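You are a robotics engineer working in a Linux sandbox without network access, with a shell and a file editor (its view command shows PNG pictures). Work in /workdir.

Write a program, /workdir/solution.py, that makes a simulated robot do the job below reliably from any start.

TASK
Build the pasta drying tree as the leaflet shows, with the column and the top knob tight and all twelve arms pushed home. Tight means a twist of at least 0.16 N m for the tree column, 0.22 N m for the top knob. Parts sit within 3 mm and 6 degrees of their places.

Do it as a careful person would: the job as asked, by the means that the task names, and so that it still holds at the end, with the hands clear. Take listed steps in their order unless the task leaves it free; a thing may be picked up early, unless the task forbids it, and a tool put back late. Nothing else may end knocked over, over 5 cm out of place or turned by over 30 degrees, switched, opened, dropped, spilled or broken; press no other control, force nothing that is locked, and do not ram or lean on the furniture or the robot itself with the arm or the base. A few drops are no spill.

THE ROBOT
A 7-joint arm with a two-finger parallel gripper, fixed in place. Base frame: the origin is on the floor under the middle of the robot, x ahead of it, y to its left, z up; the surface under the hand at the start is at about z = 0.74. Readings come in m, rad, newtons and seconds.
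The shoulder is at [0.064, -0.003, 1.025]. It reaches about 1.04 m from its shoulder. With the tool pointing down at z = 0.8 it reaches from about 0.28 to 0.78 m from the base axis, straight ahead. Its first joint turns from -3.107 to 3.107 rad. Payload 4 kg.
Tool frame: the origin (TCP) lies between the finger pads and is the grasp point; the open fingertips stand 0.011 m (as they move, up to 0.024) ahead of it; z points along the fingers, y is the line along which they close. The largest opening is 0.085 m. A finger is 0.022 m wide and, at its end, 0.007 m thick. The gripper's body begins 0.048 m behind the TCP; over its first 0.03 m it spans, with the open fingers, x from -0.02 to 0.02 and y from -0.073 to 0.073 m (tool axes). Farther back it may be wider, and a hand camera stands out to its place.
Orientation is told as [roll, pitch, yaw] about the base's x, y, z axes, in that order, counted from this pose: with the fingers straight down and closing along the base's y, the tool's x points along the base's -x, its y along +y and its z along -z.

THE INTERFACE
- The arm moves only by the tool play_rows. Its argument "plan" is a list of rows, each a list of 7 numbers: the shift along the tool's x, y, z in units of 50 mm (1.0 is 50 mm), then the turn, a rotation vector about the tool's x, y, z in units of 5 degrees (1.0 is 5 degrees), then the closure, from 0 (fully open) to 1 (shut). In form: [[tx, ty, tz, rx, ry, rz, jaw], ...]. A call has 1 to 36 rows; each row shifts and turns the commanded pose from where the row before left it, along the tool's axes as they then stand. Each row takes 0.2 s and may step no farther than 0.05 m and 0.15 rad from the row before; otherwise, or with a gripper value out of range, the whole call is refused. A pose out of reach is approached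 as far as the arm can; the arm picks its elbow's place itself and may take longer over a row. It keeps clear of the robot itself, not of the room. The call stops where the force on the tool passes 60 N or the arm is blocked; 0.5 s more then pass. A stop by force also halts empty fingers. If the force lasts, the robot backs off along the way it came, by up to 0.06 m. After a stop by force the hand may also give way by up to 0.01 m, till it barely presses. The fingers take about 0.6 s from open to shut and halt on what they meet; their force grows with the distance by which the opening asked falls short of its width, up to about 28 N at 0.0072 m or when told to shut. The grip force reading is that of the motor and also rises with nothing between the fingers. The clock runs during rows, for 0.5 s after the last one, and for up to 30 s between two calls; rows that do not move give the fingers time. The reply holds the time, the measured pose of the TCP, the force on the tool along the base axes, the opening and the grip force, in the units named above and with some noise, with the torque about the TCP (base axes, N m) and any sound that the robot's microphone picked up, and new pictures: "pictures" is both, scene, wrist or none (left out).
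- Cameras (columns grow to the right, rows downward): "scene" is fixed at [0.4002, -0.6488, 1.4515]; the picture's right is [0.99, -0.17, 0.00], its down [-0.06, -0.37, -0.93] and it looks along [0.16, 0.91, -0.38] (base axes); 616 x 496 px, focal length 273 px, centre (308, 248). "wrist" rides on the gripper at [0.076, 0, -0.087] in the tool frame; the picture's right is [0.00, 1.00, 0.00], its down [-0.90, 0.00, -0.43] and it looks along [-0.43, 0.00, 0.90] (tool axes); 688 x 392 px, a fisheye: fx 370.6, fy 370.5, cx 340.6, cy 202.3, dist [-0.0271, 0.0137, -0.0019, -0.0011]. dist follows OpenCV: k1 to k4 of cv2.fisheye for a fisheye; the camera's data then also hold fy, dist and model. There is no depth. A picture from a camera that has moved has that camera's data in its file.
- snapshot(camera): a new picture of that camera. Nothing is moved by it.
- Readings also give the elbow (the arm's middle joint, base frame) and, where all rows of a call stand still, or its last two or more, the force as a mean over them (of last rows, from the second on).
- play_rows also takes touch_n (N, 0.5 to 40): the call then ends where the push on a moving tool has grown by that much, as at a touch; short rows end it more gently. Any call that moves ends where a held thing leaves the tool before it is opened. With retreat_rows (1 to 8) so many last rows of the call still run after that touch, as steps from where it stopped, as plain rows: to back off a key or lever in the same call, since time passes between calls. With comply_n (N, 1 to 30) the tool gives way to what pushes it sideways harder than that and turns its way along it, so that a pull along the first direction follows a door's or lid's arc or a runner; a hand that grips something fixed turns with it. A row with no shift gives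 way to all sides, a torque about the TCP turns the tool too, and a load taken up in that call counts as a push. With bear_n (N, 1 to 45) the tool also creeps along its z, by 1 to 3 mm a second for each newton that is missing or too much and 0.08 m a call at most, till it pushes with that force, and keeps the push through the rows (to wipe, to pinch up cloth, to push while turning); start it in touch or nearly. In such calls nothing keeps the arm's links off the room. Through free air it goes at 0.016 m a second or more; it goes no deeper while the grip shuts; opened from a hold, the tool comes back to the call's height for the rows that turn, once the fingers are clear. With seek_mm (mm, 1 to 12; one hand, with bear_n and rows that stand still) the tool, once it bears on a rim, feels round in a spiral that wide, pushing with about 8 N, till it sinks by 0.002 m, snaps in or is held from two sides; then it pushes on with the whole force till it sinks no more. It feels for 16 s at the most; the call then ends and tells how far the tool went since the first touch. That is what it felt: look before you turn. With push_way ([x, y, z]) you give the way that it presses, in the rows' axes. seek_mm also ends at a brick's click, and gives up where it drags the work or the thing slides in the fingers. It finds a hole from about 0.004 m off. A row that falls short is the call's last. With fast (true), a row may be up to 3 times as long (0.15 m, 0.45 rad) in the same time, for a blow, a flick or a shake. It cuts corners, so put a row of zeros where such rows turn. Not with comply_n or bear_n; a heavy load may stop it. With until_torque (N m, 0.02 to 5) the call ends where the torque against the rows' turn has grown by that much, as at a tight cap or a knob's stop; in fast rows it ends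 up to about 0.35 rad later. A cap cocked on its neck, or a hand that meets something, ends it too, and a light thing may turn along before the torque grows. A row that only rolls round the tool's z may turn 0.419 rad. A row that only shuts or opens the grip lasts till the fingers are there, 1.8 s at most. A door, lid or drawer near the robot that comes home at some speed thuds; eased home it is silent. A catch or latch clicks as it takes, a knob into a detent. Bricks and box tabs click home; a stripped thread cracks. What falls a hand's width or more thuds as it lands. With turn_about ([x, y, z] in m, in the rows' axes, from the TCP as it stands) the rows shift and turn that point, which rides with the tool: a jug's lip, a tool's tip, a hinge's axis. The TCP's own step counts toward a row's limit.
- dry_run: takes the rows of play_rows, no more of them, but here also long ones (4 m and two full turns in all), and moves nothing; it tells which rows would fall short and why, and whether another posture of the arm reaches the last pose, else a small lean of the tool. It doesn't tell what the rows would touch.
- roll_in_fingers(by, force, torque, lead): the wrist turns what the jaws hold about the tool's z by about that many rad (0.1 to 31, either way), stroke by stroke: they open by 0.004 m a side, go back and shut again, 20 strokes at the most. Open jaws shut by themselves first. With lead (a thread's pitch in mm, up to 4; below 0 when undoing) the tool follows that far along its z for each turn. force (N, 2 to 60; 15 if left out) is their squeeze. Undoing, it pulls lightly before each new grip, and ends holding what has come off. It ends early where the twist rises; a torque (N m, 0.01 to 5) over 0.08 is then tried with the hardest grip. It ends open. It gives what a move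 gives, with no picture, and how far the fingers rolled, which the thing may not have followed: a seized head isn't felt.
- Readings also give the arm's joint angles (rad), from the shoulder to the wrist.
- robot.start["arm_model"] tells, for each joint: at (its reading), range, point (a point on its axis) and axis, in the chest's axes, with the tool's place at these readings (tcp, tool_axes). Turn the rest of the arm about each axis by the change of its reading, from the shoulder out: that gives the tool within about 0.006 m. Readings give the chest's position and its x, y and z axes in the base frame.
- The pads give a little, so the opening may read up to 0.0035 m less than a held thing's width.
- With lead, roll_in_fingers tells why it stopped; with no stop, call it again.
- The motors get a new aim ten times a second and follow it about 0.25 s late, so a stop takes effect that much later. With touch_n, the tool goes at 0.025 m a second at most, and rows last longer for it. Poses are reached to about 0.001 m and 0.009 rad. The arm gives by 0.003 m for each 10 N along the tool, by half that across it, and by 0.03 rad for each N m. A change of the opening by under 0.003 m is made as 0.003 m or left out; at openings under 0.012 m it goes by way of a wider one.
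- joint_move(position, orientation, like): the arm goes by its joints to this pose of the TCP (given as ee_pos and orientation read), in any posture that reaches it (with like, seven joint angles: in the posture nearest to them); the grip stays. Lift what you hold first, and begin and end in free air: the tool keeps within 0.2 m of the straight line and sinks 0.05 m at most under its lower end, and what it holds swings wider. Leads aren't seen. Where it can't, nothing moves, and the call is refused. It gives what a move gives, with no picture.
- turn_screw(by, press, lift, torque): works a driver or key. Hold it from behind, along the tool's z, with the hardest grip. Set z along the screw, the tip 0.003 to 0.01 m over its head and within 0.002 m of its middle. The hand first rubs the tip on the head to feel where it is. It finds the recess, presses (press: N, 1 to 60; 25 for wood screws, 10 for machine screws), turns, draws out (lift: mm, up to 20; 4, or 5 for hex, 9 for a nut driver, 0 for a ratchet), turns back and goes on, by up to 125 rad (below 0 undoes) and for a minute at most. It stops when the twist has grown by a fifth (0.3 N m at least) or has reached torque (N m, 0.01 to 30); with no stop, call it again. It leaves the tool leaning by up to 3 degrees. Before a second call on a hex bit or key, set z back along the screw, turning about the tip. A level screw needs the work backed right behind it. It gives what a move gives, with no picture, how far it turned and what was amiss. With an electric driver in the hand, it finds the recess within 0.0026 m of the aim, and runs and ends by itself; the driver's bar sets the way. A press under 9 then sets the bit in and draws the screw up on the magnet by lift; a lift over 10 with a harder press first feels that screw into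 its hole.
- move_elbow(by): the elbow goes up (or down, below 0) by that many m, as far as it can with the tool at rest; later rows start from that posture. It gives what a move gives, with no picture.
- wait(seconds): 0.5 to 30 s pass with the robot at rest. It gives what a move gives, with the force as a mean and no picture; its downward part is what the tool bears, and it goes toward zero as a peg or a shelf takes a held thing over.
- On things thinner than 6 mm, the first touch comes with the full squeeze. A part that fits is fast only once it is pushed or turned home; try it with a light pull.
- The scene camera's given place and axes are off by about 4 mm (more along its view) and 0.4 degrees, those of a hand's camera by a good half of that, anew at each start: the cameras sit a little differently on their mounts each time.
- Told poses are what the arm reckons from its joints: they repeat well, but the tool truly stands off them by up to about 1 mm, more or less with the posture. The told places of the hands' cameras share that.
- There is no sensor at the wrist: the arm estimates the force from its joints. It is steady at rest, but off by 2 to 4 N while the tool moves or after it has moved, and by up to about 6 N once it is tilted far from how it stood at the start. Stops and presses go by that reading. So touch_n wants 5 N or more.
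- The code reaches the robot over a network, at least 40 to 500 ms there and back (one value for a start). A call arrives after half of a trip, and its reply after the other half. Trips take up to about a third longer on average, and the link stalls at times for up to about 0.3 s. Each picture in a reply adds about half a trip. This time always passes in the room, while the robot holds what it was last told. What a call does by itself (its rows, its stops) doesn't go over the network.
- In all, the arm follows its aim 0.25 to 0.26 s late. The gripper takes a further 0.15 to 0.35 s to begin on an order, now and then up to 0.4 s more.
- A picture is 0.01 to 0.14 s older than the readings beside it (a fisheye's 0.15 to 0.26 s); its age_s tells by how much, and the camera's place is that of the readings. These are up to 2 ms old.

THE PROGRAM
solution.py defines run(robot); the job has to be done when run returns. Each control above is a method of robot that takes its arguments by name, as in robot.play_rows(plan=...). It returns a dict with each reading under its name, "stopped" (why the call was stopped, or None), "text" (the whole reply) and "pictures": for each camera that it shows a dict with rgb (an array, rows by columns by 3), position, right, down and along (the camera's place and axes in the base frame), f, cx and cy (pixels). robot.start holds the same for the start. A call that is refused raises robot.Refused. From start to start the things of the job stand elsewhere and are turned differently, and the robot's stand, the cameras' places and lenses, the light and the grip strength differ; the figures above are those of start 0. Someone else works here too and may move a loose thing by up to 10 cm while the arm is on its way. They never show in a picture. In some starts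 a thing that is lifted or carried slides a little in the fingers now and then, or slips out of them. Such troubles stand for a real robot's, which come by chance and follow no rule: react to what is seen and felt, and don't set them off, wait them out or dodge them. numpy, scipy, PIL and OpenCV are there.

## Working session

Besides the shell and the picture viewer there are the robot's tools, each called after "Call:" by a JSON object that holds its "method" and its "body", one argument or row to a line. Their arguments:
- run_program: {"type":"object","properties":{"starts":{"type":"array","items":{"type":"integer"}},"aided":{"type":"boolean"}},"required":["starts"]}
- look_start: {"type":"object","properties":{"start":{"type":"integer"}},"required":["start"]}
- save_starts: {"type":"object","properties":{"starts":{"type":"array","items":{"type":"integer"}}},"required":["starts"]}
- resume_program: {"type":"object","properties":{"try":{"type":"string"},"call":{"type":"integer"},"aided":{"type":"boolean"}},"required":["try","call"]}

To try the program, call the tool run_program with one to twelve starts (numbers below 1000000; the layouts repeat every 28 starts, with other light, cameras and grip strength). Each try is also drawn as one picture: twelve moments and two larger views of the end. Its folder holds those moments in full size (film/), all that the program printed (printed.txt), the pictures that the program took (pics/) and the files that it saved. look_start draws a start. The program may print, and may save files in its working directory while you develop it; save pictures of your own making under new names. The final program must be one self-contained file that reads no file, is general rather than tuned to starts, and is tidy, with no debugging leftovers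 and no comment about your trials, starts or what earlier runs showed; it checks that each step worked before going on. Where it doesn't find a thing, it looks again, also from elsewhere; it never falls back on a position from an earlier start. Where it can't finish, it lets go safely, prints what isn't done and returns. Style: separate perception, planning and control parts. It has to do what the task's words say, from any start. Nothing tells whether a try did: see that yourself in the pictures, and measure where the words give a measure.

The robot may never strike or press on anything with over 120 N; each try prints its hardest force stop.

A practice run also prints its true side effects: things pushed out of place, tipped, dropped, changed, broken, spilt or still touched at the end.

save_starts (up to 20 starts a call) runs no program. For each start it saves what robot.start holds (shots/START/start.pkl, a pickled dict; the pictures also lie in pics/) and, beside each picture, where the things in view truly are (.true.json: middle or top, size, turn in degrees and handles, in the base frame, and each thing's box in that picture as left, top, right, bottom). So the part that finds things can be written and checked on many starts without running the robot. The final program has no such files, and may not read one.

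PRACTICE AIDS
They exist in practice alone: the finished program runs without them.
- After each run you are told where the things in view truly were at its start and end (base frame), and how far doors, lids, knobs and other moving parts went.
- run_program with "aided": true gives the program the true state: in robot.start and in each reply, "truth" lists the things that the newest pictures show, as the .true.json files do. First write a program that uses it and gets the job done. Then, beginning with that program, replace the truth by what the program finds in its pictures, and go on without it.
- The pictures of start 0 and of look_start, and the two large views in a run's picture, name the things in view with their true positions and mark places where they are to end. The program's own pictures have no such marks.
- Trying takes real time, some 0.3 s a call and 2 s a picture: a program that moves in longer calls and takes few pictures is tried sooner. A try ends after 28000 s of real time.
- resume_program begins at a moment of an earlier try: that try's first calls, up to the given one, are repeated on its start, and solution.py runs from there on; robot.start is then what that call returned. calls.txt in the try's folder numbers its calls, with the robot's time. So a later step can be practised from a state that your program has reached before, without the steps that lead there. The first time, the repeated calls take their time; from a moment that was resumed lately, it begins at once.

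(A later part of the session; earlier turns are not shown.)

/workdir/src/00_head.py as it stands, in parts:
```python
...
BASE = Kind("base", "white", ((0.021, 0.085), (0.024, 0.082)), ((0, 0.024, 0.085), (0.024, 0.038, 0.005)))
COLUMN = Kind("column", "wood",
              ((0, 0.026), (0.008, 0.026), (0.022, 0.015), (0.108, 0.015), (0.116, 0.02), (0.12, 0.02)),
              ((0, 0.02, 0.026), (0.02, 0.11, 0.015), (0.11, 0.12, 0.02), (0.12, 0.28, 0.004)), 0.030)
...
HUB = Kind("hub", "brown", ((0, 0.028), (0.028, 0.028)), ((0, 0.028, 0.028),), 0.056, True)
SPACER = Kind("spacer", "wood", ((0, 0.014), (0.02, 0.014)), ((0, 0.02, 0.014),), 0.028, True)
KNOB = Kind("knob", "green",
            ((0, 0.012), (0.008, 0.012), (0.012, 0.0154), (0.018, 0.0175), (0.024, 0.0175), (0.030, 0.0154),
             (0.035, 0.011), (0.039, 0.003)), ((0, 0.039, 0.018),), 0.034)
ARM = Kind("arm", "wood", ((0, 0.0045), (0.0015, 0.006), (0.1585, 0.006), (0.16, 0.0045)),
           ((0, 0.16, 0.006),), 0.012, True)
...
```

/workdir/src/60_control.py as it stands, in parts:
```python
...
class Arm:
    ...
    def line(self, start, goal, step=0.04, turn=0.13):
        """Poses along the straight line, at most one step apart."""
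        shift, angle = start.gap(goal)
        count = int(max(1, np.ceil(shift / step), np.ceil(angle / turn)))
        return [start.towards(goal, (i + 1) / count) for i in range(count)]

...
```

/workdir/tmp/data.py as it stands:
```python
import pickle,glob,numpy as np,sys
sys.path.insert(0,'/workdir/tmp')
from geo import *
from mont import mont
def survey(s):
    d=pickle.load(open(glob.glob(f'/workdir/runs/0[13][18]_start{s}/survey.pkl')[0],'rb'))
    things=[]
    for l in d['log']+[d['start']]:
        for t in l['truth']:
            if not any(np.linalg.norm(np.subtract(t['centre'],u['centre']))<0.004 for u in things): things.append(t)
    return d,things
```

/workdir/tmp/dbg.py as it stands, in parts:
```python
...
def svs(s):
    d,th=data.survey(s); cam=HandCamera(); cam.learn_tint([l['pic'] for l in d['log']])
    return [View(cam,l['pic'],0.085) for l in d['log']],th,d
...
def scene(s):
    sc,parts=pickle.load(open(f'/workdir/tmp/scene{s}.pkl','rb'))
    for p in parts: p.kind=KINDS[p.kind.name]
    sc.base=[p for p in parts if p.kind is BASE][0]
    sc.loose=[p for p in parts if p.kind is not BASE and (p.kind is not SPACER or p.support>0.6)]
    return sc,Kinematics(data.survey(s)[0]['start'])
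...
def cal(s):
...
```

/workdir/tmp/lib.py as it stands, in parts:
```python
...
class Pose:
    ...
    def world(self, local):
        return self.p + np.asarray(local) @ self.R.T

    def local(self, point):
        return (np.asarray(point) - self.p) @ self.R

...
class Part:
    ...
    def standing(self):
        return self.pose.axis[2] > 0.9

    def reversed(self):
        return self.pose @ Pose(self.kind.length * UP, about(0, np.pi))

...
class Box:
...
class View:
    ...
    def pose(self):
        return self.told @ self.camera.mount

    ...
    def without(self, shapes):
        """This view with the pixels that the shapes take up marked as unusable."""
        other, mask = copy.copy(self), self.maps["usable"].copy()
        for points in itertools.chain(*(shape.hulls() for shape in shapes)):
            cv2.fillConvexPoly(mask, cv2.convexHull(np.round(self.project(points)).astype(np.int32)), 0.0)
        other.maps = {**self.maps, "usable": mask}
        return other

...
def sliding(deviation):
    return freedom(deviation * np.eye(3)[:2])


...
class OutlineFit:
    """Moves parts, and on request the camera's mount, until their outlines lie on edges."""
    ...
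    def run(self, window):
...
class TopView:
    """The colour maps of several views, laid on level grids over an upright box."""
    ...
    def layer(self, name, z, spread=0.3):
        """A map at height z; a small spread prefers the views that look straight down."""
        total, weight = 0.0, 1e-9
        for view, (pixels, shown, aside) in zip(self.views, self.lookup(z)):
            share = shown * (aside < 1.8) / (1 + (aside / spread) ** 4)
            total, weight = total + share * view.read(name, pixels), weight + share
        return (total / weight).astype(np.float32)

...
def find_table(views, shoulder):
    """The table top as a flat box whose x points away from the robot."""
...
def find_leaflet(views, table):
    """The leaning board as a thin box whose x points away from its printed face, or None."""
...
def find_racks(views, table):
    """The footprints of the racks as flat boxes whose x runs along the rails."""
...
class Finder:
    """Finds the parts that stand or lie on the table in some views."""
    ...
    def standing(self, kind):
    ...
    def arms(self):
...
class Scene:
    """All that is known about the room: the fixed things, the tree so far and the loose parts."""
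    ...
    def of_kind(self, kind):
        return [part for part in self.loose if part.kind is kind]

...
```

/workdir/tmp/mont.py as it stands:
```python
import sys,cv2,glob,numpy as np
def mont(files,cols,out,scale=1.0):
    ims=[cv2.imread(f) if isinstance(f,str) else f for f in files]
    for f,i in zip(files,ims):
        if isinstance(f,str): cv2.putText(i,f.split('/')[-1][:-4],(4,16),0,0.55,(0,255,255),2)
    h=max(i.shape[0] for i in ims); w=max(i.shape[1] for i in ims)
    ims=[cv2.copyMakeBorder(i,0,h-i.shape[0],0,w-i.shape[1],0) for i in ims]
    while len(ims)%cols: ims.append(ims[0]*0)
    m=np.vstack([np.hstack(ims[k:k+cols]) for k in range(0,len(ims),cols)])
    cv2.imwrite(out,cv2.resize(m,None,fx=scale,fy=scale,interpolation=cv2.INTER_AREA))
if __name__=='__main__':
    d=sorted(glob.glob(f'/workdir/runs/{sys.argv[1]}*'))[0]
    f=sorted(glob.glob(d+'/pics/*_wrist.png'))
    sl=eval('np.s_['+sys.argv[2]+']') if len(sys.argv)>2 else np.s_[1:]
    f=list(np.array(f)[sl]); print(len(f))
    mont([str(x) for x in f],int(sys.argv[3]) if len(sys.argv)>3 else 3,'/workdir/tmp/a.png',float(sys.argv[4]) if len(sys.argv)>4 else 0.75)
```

View /workdir/tmp/a.png

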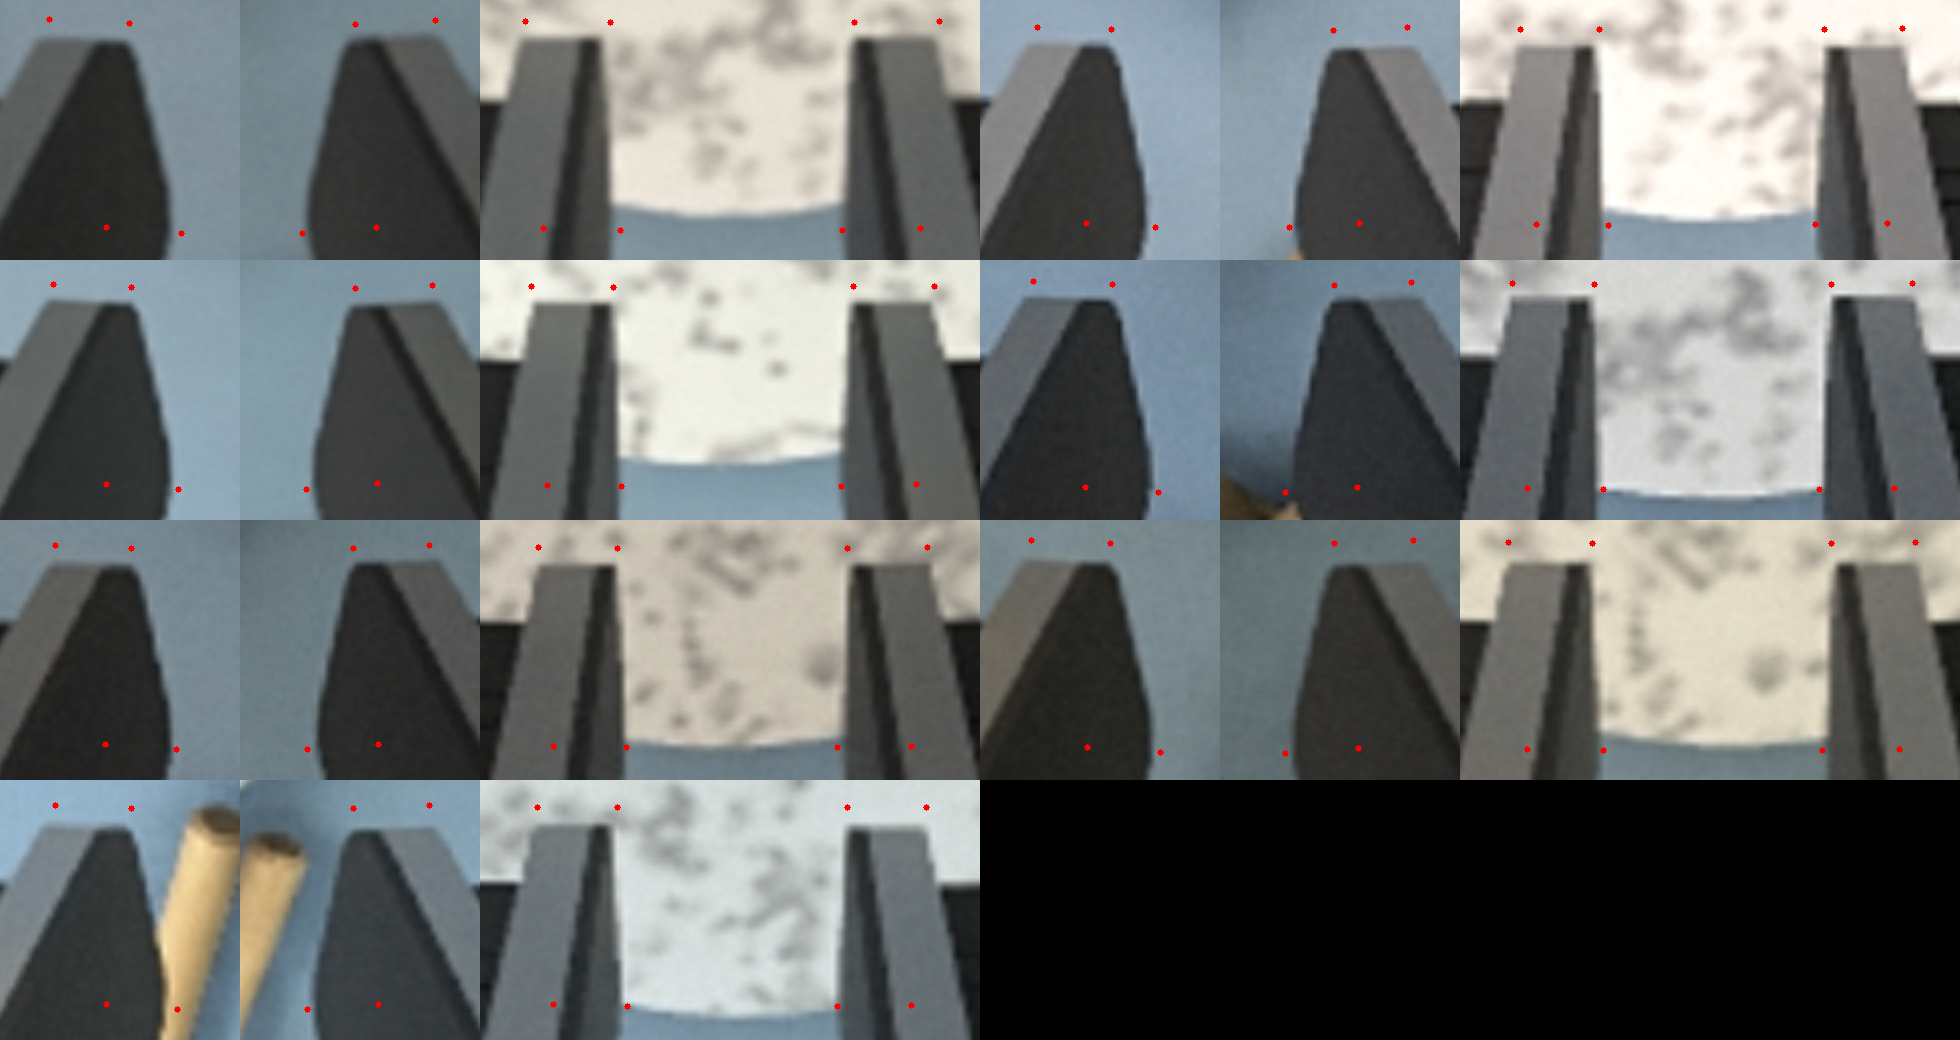

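```bash
cd /workdir && cat > tmp/t_scene.py <<'E'
import sys,time,types; sys.path.insert(0,'/workdir/tmp')
from dbg import *
import pickle
SH=np.array([0.06,0,1.025])
def pic(views,sc,parts,th=()):
    area=Box(sc.table.pose,sc.table.half+0.02); top=TopView(views,area,0.002)
    for v in views:
        for i,n in enumerate('rgb'): v.maps[n]=v.rgb[...,i].copy()
    im=np.dstack([top.layer(n,0.75,0.15) for n in 'bgr']).astype(np.uint8).copy()
    def px(p): return tuple(np.round((area.pose.local(p)[:2]+area.half[:2])/0.002).astype(int))
    def box(b,col,c):
        q=[px(b.pose.world(np.array(k)*b.half)) for k in c]; cv2.polylines(im,[np.array(q)],True,col,1)
    flat=[(1,1,0),(1,-1,0),(-1,-1,0),(-1,1,0)]
    box(sc.table,(0,0,255),flat)
    for r in sc.racks: box(r,(0,0,255),flat)
    if sc.leaflet: box(sc.leaflet,(0,0,255),[(0,1,1),(0,1,-1),(0,-1,-1),(0,-1,1)])
    for p in parts:
        if p.kind is ARM: cv2.line(im,px(p.pose.p),px(p.reversed().p),(200,0,200),1)
        else: cv2.circle(im,px(p.pose.p),int(p.kind.radius/0.002)+3,dict(base=(0,0,0),hub=(0,255,255),spacer=(255,0,0),knob=(0,255,0),column=(0,0,255))[p.kind.name],2)
    return np.ascontiguousarray(im[::-1])
def load(s):
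    if glob.glob(f'/workdir/runs/0[34][90]_start{s}/survey.pkl'):
        cam,vs,th,d=cal(s); vs=[v for v in vs if v.tag=='sweep']
    else: vs,th,d=svs(s)
    return vs,th
def prepared(s):
    vs,th=load(s)
    tb=find_table(vs,SH); lf=find_leaflet(vs,tb); sc=Scene(SH,tb,lf,find_racks([v.without([lf]) for v in vs],tb))
    f=Finder(vs,sc); parts=f.standing(BASE)[:1]+f.standing(HUB)[:3]
    OutlineFit(parts,[sliding(0.01)]*len(parts),vs,True).run(0.008)
    return vs,th,sc
if __name__=='__main__':
  ims=[]
  for s in eval(sys.argv[1]):
    t0=time.time(); vs,th,sc=prepared(s)
    t1=time.time(); f=Finder(vs,sc); parts=[]; txt=''
    for k in (BASE,COLUMN,HUB,SPACER,KNOB,ARM):
        ps=f.arms() if k is ARM else f.standing(k); parts+=ps
        txt+=f" {k.name[0]}{len(ps)}:"+','.join(f'{p.support*100:.0f}' for p in (ps if k is not ARM else ps[9:]))
    err=[]
    for t in th:
        c=[p for p in parts if p.kind.name==t['name'].split()[-1]]
        e=min([p.middle-t['centre'] for p in c],key=np.linalg.norm,default=np.ones(3))
        if np.linalg.norm(e)>0.008: txt+=f"\n     MISS {t['name']} {t['centre']} {np.round(e*1e3)}"
        else: err.append(e)
    print(s,f"{t1-t0:.0f}s {time.time()-t1:.0f}s",'racks',len(sc.racks),len(th),np.round(np.std(err,0)*1e3,1),txt)
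    ims.append(pic(vs,sc,parts))
    pickle.dump((sc,parts),open(f'/workdir/tmp/scene{s}.pkl','wb'))
  mont(ims,7,'/workdir/tmp/a.png',0.75 if len(ims)>5 else 1)
E
python3 tmp/t_scene.py "range(14)"
```

```text
0 3s 9s racks 2 16 [0.9 1.3 0.4]  b1:94 c1:93 h3:93,91,89 s4:100,100,100,46 k1:92 a12:72,70,68
1 4s 7s racks 2 16 [0.5 0.7 0.6]  b1:87 c1:98 h3:92,92,84 s4:100,100,100,47 k1:98 a12:84,82,72
2 3s 6s racks 2 16 [0.5 0.8 0.6]  b1:90 c1:90 h3:92,90,88 s4:100,100,99,50 k1:94 a12:83,80,70
3 3s 6s racks 2 16 [0.6 0.9 0.8]  b1:97 c1:98 h3:95,92,90 s6:100,100,100,53,52,48 k1:98 a12:79,75,63
4 3s 6s racks 2 16 [1.1 0.6 0.3]  b1:95 c1:97 h3:92,92,89 s5:100,100,100,55,48 k1:99 a15:72,68,60,59,48,45
5 2s 4s racks 2 16 [0.8 0.4 0.7]  b1:88 c1:88 h3:94,91,89 s4:100,100,100,54 k1:97 a12:80,73,71
6 2s 4s racks 2 16 [1.5 0.6 0.4]  b1:89 c1:95 h3:95,93,92 s3:100,100,100 k1:97 a11:74,47
     MISS drying arm [0.63, 0.4, 0.755] [  36. -165.   -8.]
7 2s 4s racks 2 16 [0.9 0.6 0.4]  b1:96 c1:96 h3:93,88,80 s5:100,100,97,50,45 k1:99 a12:76,56,46
8 2s 6s racks 2 16 [0.5 0.4 1. ]  b1:97 c1:98 h3:87,86,86 s3:100,100,100 k1:95 a12:72,69,61
9 2s 5s racks 2 16 [0.9 1.1 0.5]  b1:96 c1:94 h3:95,95,79 s3:100,100,99 k1:99 a12:87,79,76
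10 2s 6s racks 2 16 [0.5 0.8 0.9]  b1:100 c1:97 h3:73,68,67 s4:100,99,97,47 k1:91 a13:68,67,66,59
11 2s 5s racks 2 16 [0.8 1.1 0.4]  b1:100 c1:97 h3:90,90,87 s4:100,100,99,51 k1:98 a12:84,78,78
12 2s 5s racks 2 16 [1.1 0.7 0.8]  b1:98 c1:98 h3:86,83,81 s5:100,100,99,51,47 k1:87 a13:72,70,66,64
13 2s 6s racks 2 16 [0.5 0.5 0.5]  b1:99 c1:96 h3:91,84,83 s4:100,100,100,51 k1:95 a12:78,77,73
```

```bash
cd /workdir && python3 tmp/t_scene.py "[4,6,7,10,12]" >/dev/null; python3 - <<'E'
import sys; sys.path.insert(0,'/workdir/tmp')
from dbg import *
for s in (4,6,7,10,12):
    sc,kin=scene(s)
    for a in sc.of_kind(ARM)[8:]: print(s,np.round(a.middle,3),np.round(a.pose.axis,2),round(a.support,2))
E
```

```text
4 [ 0.653 -0.336  0.762] [ 0.94  0.34 -0.  ] 0.76
4 [0.726 0.246 0.762] [0.97 0.24 0.  ] 0.72
4 [ 0.65  -0.409  0.749] [ 0.86  0.5  -0.05] 0.68
4 [ 0.645 -0.406  0.762] [ 0.85  0.52 -0.  ] 0.6
4 [0.734 0.338 0.756] [0.97 0.23 0.03] 0.59
4 [0.668 0.549 0.749] [-0.37  0.93 -0.05] 0.48
4 [0.748 0.346 0.742] [ 0.97  0.26 -0.05] 0.45
6 [ 0.619 -0.354  0.756] [ 0.99 -0.02 -0.12] 0.75
6 [ 0.515 -0.31   0.763] [ 1.   -0.   -0.01] 0.74
6 [ 0.399 -0.176  0.755] [-0.99  0.08 -0.1 ] 0.47
7 [0.67  0.132 0.763] [0.71 0.71 0.  ] 0.78
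7 [0.639 0.162 0.763] [ 0.71  0.71 -0.  ] 0.76
7 [0.078 0.62  0.75 ] [-0.96  0.29 -0.05] 0.56
7 [0.388 0.432 0.75 ] [-1.    0.04  0.03] 0.46
10 [0.496 0.455 0.76 ] [-0.97  0.22  0.12] 0.72
10 [0.523 0.346 0.763] [-0.99  0.11  0.01] 0.68
10 [ 0.532 -0.361  0.764] [1.   0.06 0.01] 0.67
10 [0.496 0.453 0.769] [-0.97  0.25  0.03] 0.66
10 [ 0.522 -0.189  0.761] [ 1.    0.06 -0.  ] 0.59
12 [0.21  0.574 0.761] [ 0.73  0.68 -0.02] 0.77
12 [0.607 0.186 0.762] [0.57 0.82 0.01] 0.72
12 [0.074 0.698 0.748] [-0.7   0.71 -0.04] 0.7
12 [0.758 0.038 0.754] [0.65 0.76 0.05] 0.66
12 [0.763 0.034 0.747] [ 0.69  0.72 -0.  ] 0.64
```

View /workdir/tmp/a.png

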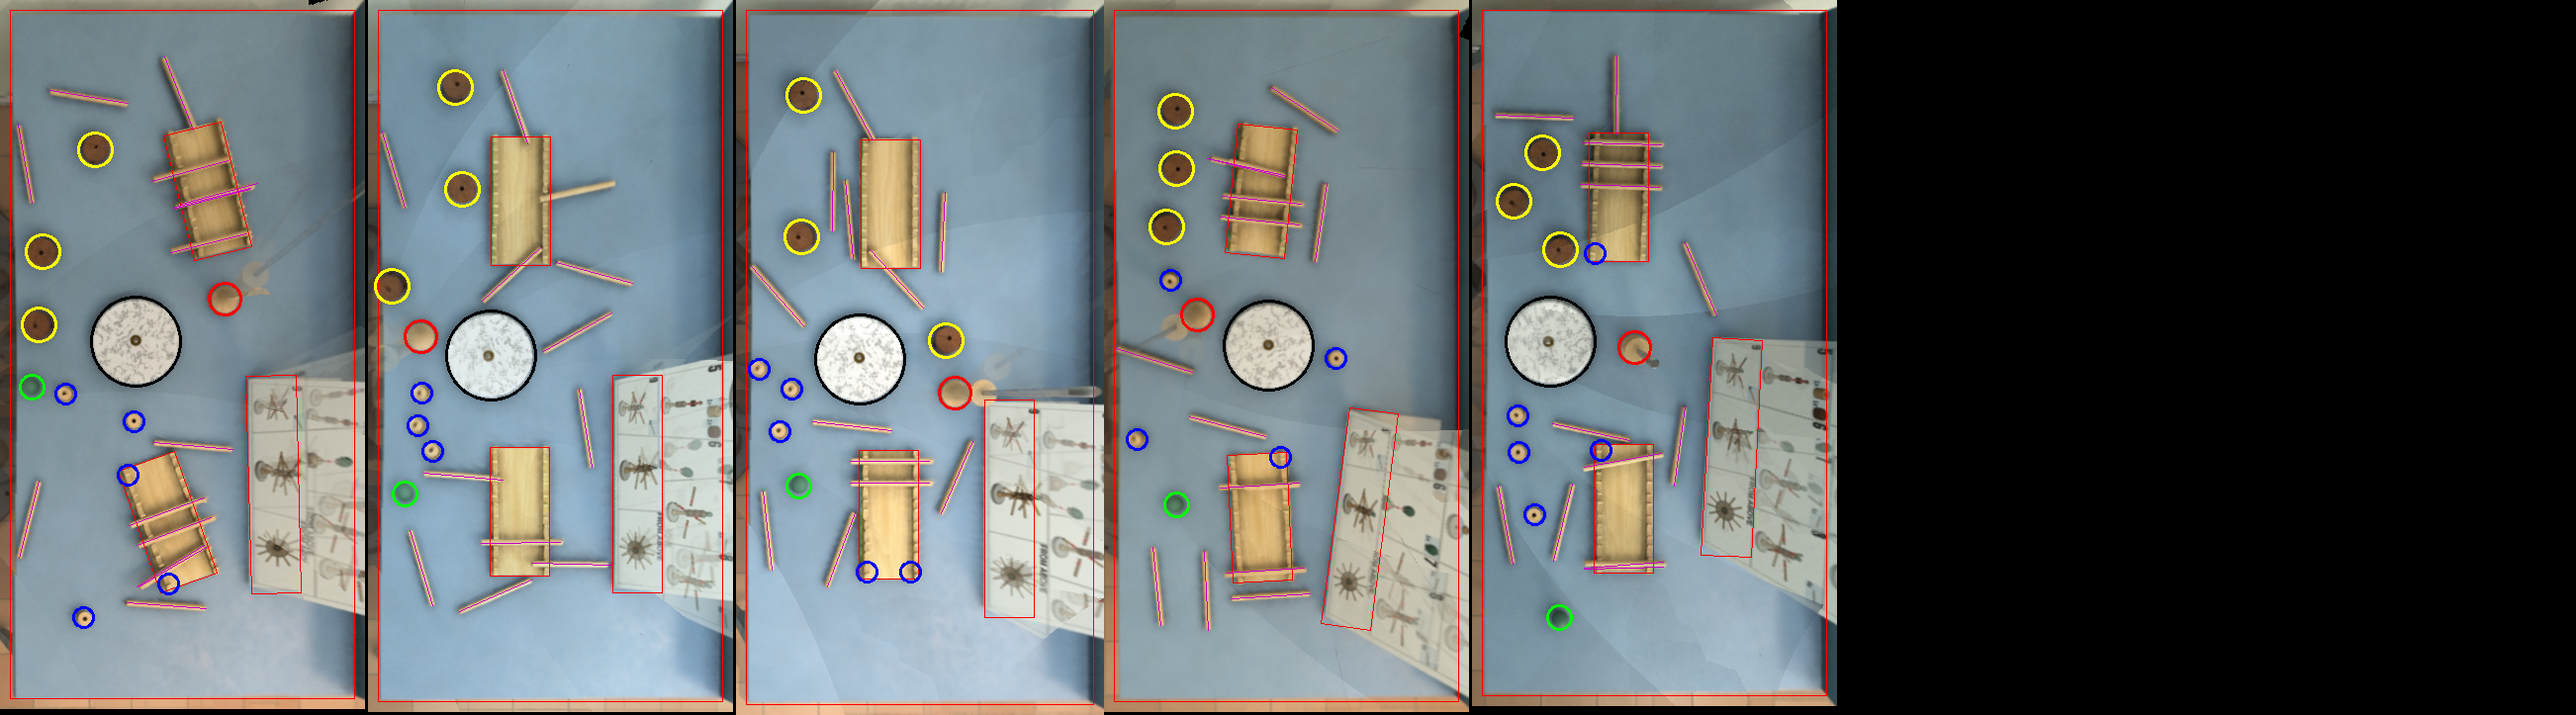

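```bash
cd /workdir && for e in e2 e3 e4 e7 e8 e14 e15; do echo "# $e"; cat exp/$e.py; done; for r in 013 014 016 018 019 026 027 028; do echo "## $r"; cut -c1-60,95-125 runs/${r}_start0/printed.txt | head -3;  done
```

```text
# e2
def run(robot):
    arm=Arm(robot); arm.closure=1.0
    rod=np.array([0.4375,0.291,0.764])
    R=tool_axes(np.radians(150),0.7)
    for d in [(0,0),(1,0),(2,0),(3,0),(-1,0),(-2,0),(-3,0),(0,1),(0,2),(0,3),(0,-1),(0,-2),(0,-3)]:
        off=(d[0]*heading(np.radians(150))+d[1]*heading(np.radians(240)))*1e-3
        arm.move(Pose(at_height(rod,1.075)+off,R))
        f0=arm.force.copy(); p0=arm.pose.p-rod
        arm.move(Pose(at_height(rod,1.052)+off,R),step=0.003,touch_n=6)
        print(d,np.round([p0@heading(np.radians(150))*1e3,p0@heading(np.radians(240))*1e3],1),'z',arm.pose.p[2],'F',arm.force-f0,arm.reply['stopped'])
        arm.move(Pose(at_height(arm.aim.p,1.075),R))
    truths(snap(arm),'hub'); truths(snap(arm),'base')
# e3
def run(robot):
    arm=Arm(robot); arm.closure=1.0
    rod=np.array([0.4372,0.2905,0.764])
    obst=[Floor(0.745),Cylinder(rod,0.02,0.28),Cylinder(rod,0.03,0.17)]
    R=arm.pose.R
    arm.move(Pose(at_height(arm.pose.p,0.93),R),step=0.02); say(arm,'low')
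    arm.move(Pose(at_height(arm.pose.p,0.90),R),step=0.003,touch_n=6); say(arm,'seat'); truths(snap(arm),'hub')
    arm.grip(0.075); truths(snap(arm),'hub')
    arm.move(Pose(arm.aim.p+0.06*heading(np.radians(150))+0.02*UP,R)); say(arm,'off');truths(snap(arm),'hub')
    d=np.array([0.59,0.312,0.746]); a=np.radians(69)
    R=tool_axes(a)
    g=d+0.025*heading(a)+0.020*UP
    arm.travel(Pose(g+0.06*UP,R),obst,opening=0.035); say(arm,'above'); snap(arm)
    arm.move(Pose(g,R)); arm.grip(0); say(arm,'grip'); snap(arm)
    arm.move(Pose(g+0.1*UP,R)); say(arm,'lift'); truths(snap(arm),'arm')
    a=np.radians(15); R=tool_axes(a)
    tip=np.array([-0.105,0,0.020])
    c=at_height(rod,0.908)
    arm.travel(holding(tip,c+0.05*heading(a),R),obst,load=rod_spheres(tip,tip+[0.16,0,0],0.006)); say(arm,'front'); truths(snap(arm),'arm')
    arm.move(holding(tip,c+0.032*heading(a),R)); say(arm,'near'); truths(snap(arm),'arm')
# e4
def run(robot):
    arm=Arm(robot); arm.closure=1.0
    rod=np.array([0.4372,0.2905,0.764])
    a=np.radians(15); R=tool_axes(a)
    tip=np.array([-0.105,0,0.0195])
    c=at_height(rod,0.898)
    arm.move(holding(tip,c+0.032*heading(a),R)); say(arm,'near'); near(snap(arm),rod)
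    for s in np.arange(0.030,0.003,-0.002):
        arm.move(holding(tip,c+s*heading(a),R)); arm.play([arm.aim]*3)
        t=arm.pose.world(tip)-c
        print(f"s={s*1e3:.0f} tip {t@heading(a)*1e3:.1f} {t@heading(a+np.pi/2)*1e3:.1f} {t[2]*1e3:.1f} F {arm.force@heading(a):.1f} {arm.force@heading(a+np.pi/2):.1f} {arm.force[2]:.1f}", [l for l in arm.reply['text'].split('\n') if 'sound' in l or 'heard' in l])
        near(snap(arm),rod)
# e7
def run(robot):
    arm=Arm(robot); arm.closure=0.8
    rod=np.array([0.4372,0.2905,0.764])
    obst=[Floor(0.765),Cylinder(rod,0.004,0.28),Cylinder(rod,0.019,0.12)]
    arm.move(Pose(at_height(arm.pose.p,1.12),arm.pose.R))
    arm.move(arm.aim.turned(arm.aim.p,[0,0,1.5]))
    arm.raise_elbow()
    b=np.radians(165); R=tool_axes(b,0.85); c=at_height(rod,0.845)
    arm.travel(Pose(c+0.06*heading(b)+0.02*UP,R),obst,opening=0.06); snap(arm)
    arm.move(Pose(c,R)); say(arm,'at'); snap(arm)
    arm.grip(0); say(arm,'grip')
    for k in range(30):
        b-=0.05
        arm.play([Pose(c,tool_axes(b,0.85))]*4)
        r=arm.reply
        print(f"{np.degrees(bearing(arm.pose.R[:,0])):.1f} F={r['force']} T={r['ft_torque']} w={r['width']}",[l for l in r['text'].split('\n') if 'sound' in l or 'heard' in l])
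        if k%5==4: near(snap(arm),rod)
# e8
def run(robot):
    arm=Arm(robot); arm.closure=1.0
    rod=np.array([0.4372,0.2905,0.764]); c=at_height(rod,0.845)
    b0=np.radians(165)
    for held in (0,1):
      for lim in (0.15,0.25,0.35,0.5,0.7):
        arm.grip(0.04)
        arm.move(Pose(c,tool_axes(b0,0.85)))
        if held: arm.grip(0)
        T0=np.array(arm.reply['ft_torque'])
        arm.play([Pose(c,tool_axes(b0-0.04*k,0.85)) for k in range(1,16)],until_torque=lim)
        r=arm.reply; T1=np.array(r['ft_torque']); y1=bearing(arm.pose.R[:,0])
        arm.grip(0.04); T2=np.array(arm.reply['ft_torque']); y2=bearing(arm.pose.R[:,0])
        print(held,lim,f"turned {np.degrees(wrap(b0-y1)):.1f} T {T0[2]} {T1[2]} {T2[2]} relax {1e3*wrap(y2-y1):.1f}",(r['stopped'] or '')[:60],[l for l in r['text'].split('\n') if 'sound' in l or 'heard' in l])
      near(snap(arm),rod)
# e14
def run(robot):
    arm=Arm(robot); arm.closure=arm.closure_for(0.06)
    rod=np.array([0.4370,0.2906,0.764])
    obst=[Floor(0.745),Cylinder(rod,0.02,0.28),Cylinder(rod,0.03,0.26)]
    foot=np.array([0.6710,0.0021,0.74]); R=arm.pose.R
    arm.move(Pose(foot+0.0275*UP,R)); snap(arm); arm.grip(0); say(arm,'grip'); local=arm.pose.local(foot); snap(arm)
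    arm.move(arm.aim.shifted(0.06*UP)); snap(arm)
    R=tool_axes(np.radians(38+160))
    arm.travel(holding(local,at_height(rod,1.07),R),obst,load=np.array([[0,0,0.005,0.022]])); snap(arm); say(arm,'over')
    for d in [(0,0),(0,2),(2,0),(-2,0),(0,-2),(2,2),(-2,-2),(2,-2),(-2,2)]:
        p=rod+np.array([*d,0])*1e-3
        arm.move(holding(local,at_height(p,1.049),R))
        arm.move(holding(local,at_height(p,1.025),R),step=0.002,touch_n=6)
        z=arm.pose.world(local)[2]
        print(d,arm.pose.world(local),arm.force)
        if z<1.0405: break
        arm.move(holding(local,at_height(p,1.049),R))
    snap(arm); say(arm)
# e15
def run(robot):
    arm=Arm(robot); arm.closure=1.0
    rod=np.array([0.4370,0.2906,0.764])
    side=bearing(arm.pose.R[:,0]); c=arm.pose.p.copy(); total=0; hard=0
    for k in range(14):
        q0=arm.reply['joint angles'][6]
        poses=[arm.aim.turned(arm.aim.p,[0,0,-0.4*i]) for i in range(1,14)]
        arm.play(poses,until_torque=0.35,bear_n=3)
        turned=(side-bearing(arm.pose.R[:,0])+0.2)%(2*np.pi)-0.2; total+=turned
        print(k,f"t {arm.reply['time']} turned {turned:.2f} total {total:.1f}",arm.pose.p,arm.force,np.round(arm.reply['joint angles'],1),(arm.reply['stopped'] or '')[:50],heard(arm))
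        hard=hard+1 if arm.reply['stopped'] and turned<1 else 0
        arm.aim=arm.pose; z=arm.pose.p[2]
        arm.grip(0.05)
        if hard or k%3==0: near(robot.snapshot(camera='scene'),rod,0.05)
        if hard>=2: break
        n=int(turned/0.4)+1
        arm.play([Pose(at_height(c,z),tool_axes(side-turned*i/n)) for i in range(n-1,-1,-1)])
        arm.grip(0)
    snap(arm)
## 013
(0, 0) [-0.1  0.3] z 1.0517 F [1.6 1.1 2.9] None
(1, 0) [1.  0.1] z 1.0509 F [-0.4  0.7  1.1] None
(2, 0) [2.4 0. ] z 1.0676 F [ 1.9 -0.9  0.6] stopped in row y as much as was asked; the com
## 014
low t=289.7 p=[0.438 0.291 0.93 ] F=[3.2, -0.5, 1.2] T=[0.080.78  0.59 -0.44  1.79  1.03  1
seat t=292.6 p=[0.4378 0.291  0.9093] F=[2.8, -0.2, 1.8] T=[q=[ 0.78  0.63 -0.45  1.81  1.0
    arm hub [0.112, 0.498, 0.754] 165.0 0
## 016
s=12 tip 12.0 0.1 0.0 F 2.0 -0.3 0.1 []
    base [0.437, 0.291, 0.759] y-39 t0 ; arm [0.524, 0.314, 291, 0.898] y-165 t0
s=12 tip 12.0 0.1 -0.1 F 2.0 -0.2 0.0 []
## 018
at t=278.2 p=[0.438  0.2896 0.8448] F=[2.7, 0.5, 2.2] T=[-0. 0.97  0.74 -0.26  2.07  1.48  
grip t=280.6 p=[0.4379 0.2911 0.8449] F=[3.8, 2.5, 1.2] T=[- q=[ 0.97  0.73 -0.26  2.07  1.
162.4 F=[3.5, 1.7, 2.0] T=[-0.06, 0.54, 0.2] w=0.0304 []
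## 019
0 0.15 turned 34.4 T -0.03 -0.14 -0.13 relax 0.0  []
0 0.25 turned 34.3 T 0.12 -0.03 -0.01 relax 2.0  []
0 0.35 turned 34.3 T 0.05 -0.08 -0.09 relax 2.0  []
## 026
turn0 t=585.6 p=[0.4386 0.2904 1.0618] F=[1.2, 0.3, -0.5] T= q=[ 0.57  0.41 -0.13  1.3   0.
[]
    base [0.437, 0.291, 0.759] y-39 t0 ; hub [0.436, 0.291, , 0.994] y73 t0 ; spacer [0.437
## 027
0 0.1 0.15 None turned 2.30 z 1.0619 [1.5 1.6 0.1]  []
0 0.2 0.15 None turned 2.20 z 1.0620 [2.1 0.  0.5]  []
0 0.2 0.3 None turned 2.21 z 1.0616 [2.4 0.6 1.6]  []
## 028
0 t 591.5 turned 5.20 total 5.2 [0.4383 0.2911 1.0609] [1.    1.5 -2.1]  []
    base [0.437, 0.291, 0.759] y-39 t0 ; hub [0.436, 0.291, , 0.994] y73 t0 ; spacer [0.437
1 t 612.9 turned 5.20 total 10.4 [0.4385 0.2916 1.0583] [-1.-0.   1.4 -2.4]  []
```

```bash
cd /workdir && for r in 008 009 010; do echo "## $r"; sed -n '/^def run/,$p' runs/${r}_start0/solution.py | cut -c1-220 | head -30; cut -c1-260 runs/${r}_start0/printed.txt | head -14;  done; echo; cat runs/019_start0/printed.txt | cut -c1-130; cut -c1-150 runs/028_start0/printed.txt | grep -v base
```

```text
## 008
def run(robot):
    m=M(robot); m.jaw=1
    b=np.array([0.437,0.291,0]); Z=np.array([0,0,1.])
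    m.go(b+Z*1.05,Rof([0,0,0.3]))
    R=Rof([0,0,0.3])
    m.go(b+Z*1.034,R,step=0.02,pictures='wrist')
    m.go(b+Z*1.0,R,step=0.002,touch_n=5)
    r=m.play([[0,0,0,0,0,0,1]]*6,bear_n=6,seek_mm=4,pictures='wrist'); print(r['text'])
    for k in range(4):
        r=m.play([[0,0,0,0,0,3.5,1]]*4+[[0,0,0,0,0,0,1]]*2,bear_n=6); print(r['time'],r['ee_pos'],r['orientation'],r['force'],r['ft_torque'],r['joint angles'][6],r['stopped'])
    r=m.play([[0,0,0,0,0,0,0.8]],pictures='wrist')
    r=m.take(robot.roll_in_fingers(by=31,force=30,torque=0.25,lead=1.25)); print(r['text'])
    r=m.play([[0,0,0,0,0,0,0.5]],pictures='wrist')
go t=21.1 err mm [ 0.3 -0.3 -0.1] mrad [-2.  3.  7.] q [ 0.419  0.438 -0.377  1.318  0.157  1.419  2.662] F [3.4, 0.4, -1.5] [-0.15, 0.58, 0.04] w 0.008 27.9
go t=22.1 err mm [0.2 0.2 0.4] mrad [ 0.  0. -1.] q [ 0.417  0.443 -0.375  1.36   0.162  1.368  2.648] F [0.8, -0.3, 1.5] [-0.16, 0.05, 0.07] w 0.008 27.4
STOP stopped in row 7: the force on the tool changed by as much as was asked; the commanded pose now lies on the row's line, as far along as the tool got
go t=24.4 err mm [ 0.3  0.5 27.2] mrad [ 0.  0. -3.] q [ 0.417  0.449 -0.377  1.374  0.164  1.349  2.644] F [1.6, -0.2, 1.8] [-0.08, 0.26, -0.03] w 0.008 27.6
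time: 41.8
ee_pos: [0.4385, 0.2913, 1.0265]
orientation: [0.004, -0.005, 0.286]
force: [-0.1, -0.8, 4.9]
mean force: [1.12, -0.05, 5.68]
ft_torque: [-0.09, 0.24, 0.03]
width: 0.008
grip_force: 27.8
joint angles: [0.401, 0.449, -0.394, 1.381, 0.171, 1.339, 2.628]
elbow: [0.228, 0.0652, 1.4049]
## 009
def run(robot):
    m=M(robot); m.jaw=0.8
    m.grip(0.8)
    for k in range(2):
        r=m.take(robot.roll_in_fingers(by=31,force=30,torque=0.25,lead=1.25)); print(r['text'])
        m.play([[0,0,0,0,0,0,0.8]],pictures='wrist')
        if 'stopped:' in r['text']: break
    m.play([[0,0,0,0,0,-4,0.8]]*3,pictures='wrist')
    m.grip(1)
    for k in range(10):
        r=m.play([[0,0,0,0,0,0.4,1]]+[[0,0,0,0,0,0,1]]*3,pictures='wrist' if k in (0,9) else 'none'); print(r['time'],r['orientation'],r['force'],r['ft_torque'],r['stopped'])
    for k in range(12):
        r=m.play([[0,0,0,0,0,-0.4,1]]+[[0,0,0,0,0,0,1]]*3,pictures='wrist' if k in (11,) else 'none'); print(r['time'],r['orientation'],r['force'],r['ft_torque'],r['stopped'])
grip 0.8 t 123.6 0.0172 0.0
time: 191.1
ee_pos: [0.4374, 0.2915, 1.0137]
orientation: [-0.007, 0.005, 2.28]
force: [0.7, -0.9, 1.9]
mean force: [0.96, -0.52, 1.85]
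ft_torque: [0.17, 0.24, 0.12]
width: 0.0141
grip_force: 0.2
joint angles: [0.946, 0.436, 0.443, 1.436, -0.185, 1.304, -1.354]
elbow: [0.17, 0.143, 1.4049]
chest position: [-0.0002, -0.0001, 1.0248]
chest axes: [[1.0, 0.0, 0.0], [0.0, 1.0, 0.0], [0.0, 0.0, 1.0]]
fingers rolled: 10.402
## 010
def run(robot):
    m=M(robot); m.jaw=0.8; Z=np.array([0,0,1.]); b=np.array([0.4375,0.291,0])
    m.grip(0.1)
    m.go(b+Z*1.10,Rof([0,0,-1.5]))
    R=Rof([0,0,-2.5])
    h=np.array([0.243,0.311,0])
    m.go(h+Z*1.10,R)
    m.go(h+Z*0.80,R,pictures='wrist')
    m.go(h+Z*0.766,R,step=0.01)
    m.grip(1,pictures='wrist')
    m.go(h+Z*1.10,R)
    m.go(b+Z*1.10,R,pictures='wrist')
    m.go(b+Z*1.076,R,pictures='wrist')
    r=m.go(b+Z*1.055,R,step=0.002,touch_n=5)
    if r['stopped']:
        r=m.play([[0,0,0,0,0,0,1]]*6,bear_n=6,seek_mm=3,pictures='wrist'); print(r['text'])
    p=m.p.copy(); p[2]=1.005
    m.go(p,R,step=0.005,touch_n=8,pictures='wrist')
    tr(m,'arm hub',m.p)
    r=m.grip(0.2,pictures='wrist'); print(r['text'])
    tr(m,'arm hub',m.p)
    m.go(b+Z*1.10,R,pictures='wrist')
    tr(m,'arm hub',m.p)
grip 0.1 t 260.7 0.0769 0.0
go t=262.4 err mm [  0.2  -0.4 -65.8] mrad [  -5.   -2. 1298.] q [ 1.33   1.121  2.028  1.401 -1.15   2.049 -3.061] F [2.5, 0.6, 0.3] [-0.14, 0.49, 0.05] w 0.0769 0.1
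go t=263.4 err mm [193.5 -21.4 -66.8] mrad [-6.000e+00 -1.000e+00  2.289e+03] q [ 1.332  1.122  2.028  1.408 -1.148  2.047 -3.063] F [1.5, 1.3, 0.8] [-0.2, 0.37, 0.03] w 0.0769 0.0
go t=264.4 err mm [192.5 -22.4 232. ] mrad [-6.000e+00 -1.000e+00  2.289e+03] q [ 1.335  1.122  2.03   1.415 -1.145  2.046 -3.06 ] F [2.1, 0.1, 2.6] [-0.11, 0.47, 0.0] w 0.0769 0.1
go t=265.5 err mm [191.9 -22.3 265.7] mrad [-7.00e+00  1.00e+00  2.28e+03] q [ 1.335  1.124  2.03   1.419 -1.145  2.046 -3.067] F [2.1, -0.2, 1.0] [-0.03, 0.38, 0.04] w 0.0769 0.1
grip 1 t 267.2 0.008 27.8
go t=268.3 err mm [191.7 -21.3 -69.5] mrad [ -13.   -9. 2278.] q [ 1.339  1.133  2.046  1.429 -1.157  2.047 -3.061] F [3.0, 3.1, 0.7] [0.05, 0.13, 0.06] w 0.008 27.3
go t=269.3 err mm [ -3.4  -2.6 -69.1] mrad [ -13.  -17. 2273.] q [ 1.34   1.131  2.047  1.438 -1.155  2.046 -3.061] F [2.7, 4.5, 0.8] [-0.09, 0.1, 0.06] w 0.008 28.0
go t=270.4 err mm [ -3.9  -3.6 -44.8] mrad [ -14.  -21. 2268.] q [ 1.342  1.131  2.049  1.445 -1.155  2.044 -3.06 ] F [3.4, 4.1, 2.9] [-0.03, 0.25, 0.07] w 0.008 28.1
go t=271.4 err mm [ -4.3  -4.3 -23.5] mrad [ -14.  -18. 2264.] q [ 1.342  1.131  2.051  1.447 -1.154  2.044 -3.063] F [4.5, 4.6, 4.1] [0.08, 0.4, 0.07] w 0.008 27.6
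go t=272.4 err mm [-0.3 -0.5 26.7] mrad [ -15.  -25. 2257.] q [ 1.346  1.129  2.054  1.454 -1.154  2.042 -3.065] F [3.3, 4.7, 4.8] [0.08, 0.25, 0.08] w 0.008 28.5
{'name': 'arm hub', 'centre': [0.243, 0.311, 0.754], 'size': [0.056, 0.056, 0.028], 'yaw': -175.0, 'tilt': 0, 'foot_top_z': [0.74, 0.768]}
grip 0.2 t 275.0 0.0689 0.0
time: 275.0

0 0.15 turned 34.4 T -0.03 -0.14 -0.13 relax 0.0  []
0 0.25 turned 34.3 T 0.12 -0.03 -0.01 relax 2.0  []
0 0.35 turned 34.3 T 0.05 -0.08 -0.09 relax 2.0  []
0 0.5 turned 34.3 T 0.11 -0.31 -0.29 relax 2.0  []
0 0.7 turned 34.3 T 0.1 -0.23 -0.22 relax 1.0  []
    base [0.437, 0.291, 0.759] y-39 t0
1 0.15 turned 5.9 T 0.22 0.17 0.25 relax 9.0 stopped in row 4: the torque grew by the amount asked; the c []
1 0.25 turned 8.4 T 0.09 0.07 0.3 relax 8.0 stopped in row 5: the torque grew by the amount asked; the c []
1 0.35 turned 10.6 T 0.24 -0.04 -0.05 relax 0.0 stopped in row 6: the torque grew by the amount asked; the c []
1 0.5 turned 11.4 T 0.03 0.04 0.05 relax 4.0 stopped in row 6: the torque grew by the amount asked; the c []
1 0.7 turned 33.5 T 0.11 0.02 -0.14 relax 0.0  []
    base [0.437, 0.291, 0.759] y-39 t0
0 t 591.5 turned 5.20 total 5.2 [0.4383 0.2911 1.0609] [1.  1.5 3.4] [ 1.1  0.5  0.7  1.3 -0.3  1.5 -2.1]  []
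1 t 612.9 turned 5.20 total 10.4 [0.4385 0.2916 1.0583] [-1.9  2.7  3.6] [ 0.7  0.4  0.1  1.3 -0.   1.4 -2.4]  []
2 t 629.8 turned 5.20 total 15.6 [0.4383 0.2912 1.057 ] [1.6 5.  3.1] [ 0.7  0.4  0.   1.3 -0.   1.4 -2.4]  []
3 t 648.2 turned 5.20 total 20.8 [0.4386 0.2915 1.0545] [-0.7  4.6  1.4] [ 0.6  0.4 -0.   1.3  0.   1.4 -2.4]  []
4 t 669.4 turned 5.21 total 26.0 [0.439  0.2919 1.0521] [0.7 4.9 4.9] [ 0.7  0.4  0.   1.3  0.   1.4 -2.4]  []
5 t 687.2 turned 5.20 total 31.2 [0.4387 0.2905 1.0497] [-0.9  5.4  1.9] [ 0.7  0.4  0.   1.3 -0.   1.4 -2.4]  []
6 t 704.5 turned 5.20 total 36.4 [0.4395 0.2913 1.0479] [1.9 4.1 3.3] [ 0.6  0.4 -0.   1.3  0.   1.4 -2.4]  []
7 t 717.5 turned 1.56 total 38.0 [0.4411 0.2877 1.0458] [2.6 1.2 1. ] [ 0.1  0.6 -0.9  1.3  0.4  1.5  0.9] stopped in row 5: the torque grew by the am
Traceback (most recent call last):
  File "solution.py", line 490, in run
    arm.play([Pose(at_height(c,z),tool_axes(side-turned*i/n)) for i in range(n-1,-1,-1)])
    ~~~~~~~~^^^^^^^^^^^^^^^^^^^^^^^^^^^^^^^^^^^^^^^^^^^^^^^^^^^^^^^^^^^^^^^^^^^^^^^^^^^^^
  File "solution.py", line 392, in play
    reply = self.read(self.robot.play_rows(plan=rows, **options))
                      ~~~~~~~~~~~~~~~~~~~~^^^^^^^^^^^^^^^^^^^^^^
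Refused: row 1 steps farther than a row can; nothing moved
```

```bash
cd /workdir && grep -v -E "^(ee_pos|orientation|force|mean|ft_|width|grip_f|joint|elbow|chest)" runs/009_start0/printed.txt | cut -c1-330 | head -12; grep -v -E "^(ee_pos|orientation|force|mean|ft_|width|grip_f|joint|elbow|chest)" runs/008_start0/printed.txt | cut -c1-330 | tail -16;  for r in 026 027; do echo "## $r"; sed -n '/^def run/,$p' runs/${r}_start0/solution.py | cut -c1-200 | head -20; cut -c1-330 runs/${r}_start0/printed.txt | head -14;  done
```

```text
grip 0.8 t 123.6 0.0172 0.0
time: 191.1
fingers rolled: 10.402
strokes: 6
time: 257.6
fingers rolled: 14.661
strokes: 6
grip 1 t 262.1 0.008 27.5
263.7 [-0.003, 0.003, 1.208] [0.9, 0.3, 2.4] [-0.17, 0.26, 0.08] None
265.4 [-0.003, 0.003, 1.174] [0.5, 1.0, 0.4] [-0.3, 0.24, -0.02] None
266.9 [-0.004, 0.002, 1.136] [1.1, 0.9, 0.2] [-0.28, 0.3, 0.04] None
268.5 [-0.004, 0.002, 1.107] [0.7, 0.7, 0.5] [-0.29, 0.22, 0.1] None
go t=21.1 err mm [ 0.3 -0.3 -0.1] mrad [-2.  3.  7.] q [ 0.419  0.438 -0.377  1.318  0.157  1.419  2.662] F [3.4, 0.4, -1.5] [-0.15, 0.58, 0.04] w 0.008 27.9
go t=22.1 err mm [0.2 0.2 0.4] mrad [ 0.  0. -1.] q [ 0.417  0.443 -0.375  1.36   0.162  1.368  2.648] F [0.8, -0.3, 1.5] [-0.16, 0.05, 0.07] w 0.008 27.4
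STOP stopped in row 7: the force on the tool changed by as much as was asked; the commanded pose now lies on the row's line, as far along as the tool got
go t=24.4 err mm [ 0.3  0.5 27.2] mrad [ 0.  0. -3.] q [ 0.417  0.449 -0.377  1.374  0.164  1.349  2.644] F [1.6, -0.2, 1.8] [-0.08, 0.26, -0.03] w 0.008 27.6
time: 41.8
the tool went since the first touch: [0.001, 0.0005, -0.0005]
44.9 [0.439, 0.2913, 1.0265] [0.005, 0.002, -0.921] [2.3, 0.3, 3.7] [-0.1, 0.2, -0.02] 1.513 None
48.0 [0.4386, 0.2908, 1.0264] [0.002, 0.007, -2.147] [0.8, -0.4, 5.1] [0.03, 0.05, 0.15] 0.374 None
51.1 [0.4369, 0.2912, 1.0179] [-0.002, -0.002, 2.918] [-0.1, -1.6, 1.5] [0.07, 0.34, 0.16] -0.756 None
54.1 [0.4381, 0.2921, 1.0174] [-0.005, -0.007, 1.695] [0.6, 2.5, 4.4] [-0.2, -0.11, 0.25] -1.88 None
time: 120.6
fingers rolled: 14.137
strokes: 6
## 026
def run(robot):
    arm=Arm(robot); arm.closure=1.0
    rod=np.array([0.4370,0.2906,0.764])
    side=bearing(arm.pose.R[:,0]); c=arm.pose.p.copy()
    for k in range(9):
        z=arm.pose.p[2]
        arm.aim=arm.pose
        poses=[Pose(at_height(c,z),tool_axes(side))]+[Pose(at_height(c,z),tool_axes(side-0.4*i)) for i in range(1,14)]
        arm.play(poses,until_torque=0.3,bear_n=4)
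        say(arm,f'turn{k}'); print(heard(arm)); near(robot.snapshot(camera='scene'),rod,0.05)
        stop=arm.reply['stopped']
        arm.aim=arm.pose; z=arm.pose.p[2]
        arm.grip(0.05)
        if stop: break
        arm.play([Pose(at_height(c,z),tool_axes(side-0.4*i)) for i in range(12,-1,-1)])
        arm.grip(0)
    snap(arm)
turn0 t=585.6 p=[0.4386 0.2904 1.0618] F=[1.2, 0.3, -0.5] T=[-0.12, 0.28, 0.2] w=0.0328 g=27.9 q=[ 0.57  0.41 -0.13  1.3   0.05  1.44  2.17] stop=stopped in row 3: the torque grew by the amount asked; the commanded pose is now the measured one stopped in row 3: the torque grew by the amount asked; the commanded pose is now the m
[]
    base [0.437, 0.291, 0.759] y-39 t0 ; hub [0.436, 0.291, 0.946] y135 t0 ; hub [0.437, 0.291, 0.994] y73 t0 ; spacer [0.437, 0.291, 1.018] y109 t0 ; hub [0.437, 0.29, 0.898] y170 t0
## 027
def run(robot):
    arm=Arm(robot); arm.closure=1.0
    rod=np.array([0.4370,0.2906,0.764])
    side=bearing(arm.pose.R[:,0]); c=arm.pose.p.copy()
    for held in (0,1):
      for rate,lim,bear in ((0.1,0.15,None),(0.2,0.15,None),(0.2,0.3,None),(0.4,0.15,None),(0.4,0.3,None),(0.4,0.3,3)):
        if bear and not held: continue
        z=arm.pose.p[2]; arm.grip(0.05)
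        arm.play(arm.line(arm.aim,Pose(at_height(c,z),tool_axes(side)),turn=0.14))
        if held: arm.grip(0)
        poses=[arm.aim.turned(arm.aim.p,[0,0,-rate*i]) for i in range(1,int(2.4/rate)+1)]
        arm.play(poses,until_torque=lim,**(dict(bear_n=bear) if bear else {}))
        print(held,rate,lim,bear,f"turned {wrap(side-bearing(arm.pose.R[:,0])):.2f} z {arm.pose.p[2]:.4f}",arm.force,(arm.reply['stopped'] or '')[:50],heard(arm))
    near(robot.snapshot(camera='scene'),rod,0.05)
0 0.1 0.15 None turned 2.30 z 1.0619 [1.5 1.6 0.1]  []
0 0.2 0.15 None turned 2.20 z 1.0620 [2.1 0.  0.5]  []
0 0.2 0.3 None turned 2.21 z 1.0616 [2.4 0.6 1.6]  []
0 0.4 0.15 None turned 2.00 z 1.0621 [-0.2  2.   1.6]  []
0 0.4 0.3 None turned 2.01 z 1.0619 [ 1.5  0.1 -0.5]  []
1 0.1 0.15 None turned 0.67 z 1.0621 [1.  0.8 1. ] stopped in row 8: the torque grew by the amount as []
1 0.2 0.15 None turned 2.20 z 1.0616 [-0.5 -1.9  1.1]  []
1 0.2 0.3 None turned 2.20 z 1.0617 [-0.2 -2.9  0. ]  []
1 0.4 0.15 None turned 2.00 z 1.0620 [ 1.2 -0.3 -0.5]  []
1 0.4 0.3 None turned 2.00 z 1.0618 [ 0.7 -2.8  0.9]  []
1 0.4 0.3 3 turned 2.00 z 1.0613 [ 0.7 -1.7  3.4]  []
    base [0.437, 0.291, 0.759] y-39 t0 ; hub [0.436, 0.291, 0.946] y135 t0 ; hub [0.437, 0.291, 0.994] y73 t0 ; spacer [0.437, 0.291, 1.018] y108 t0 ; hub [0.437, 0.291, 0.898] y170 t0
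```

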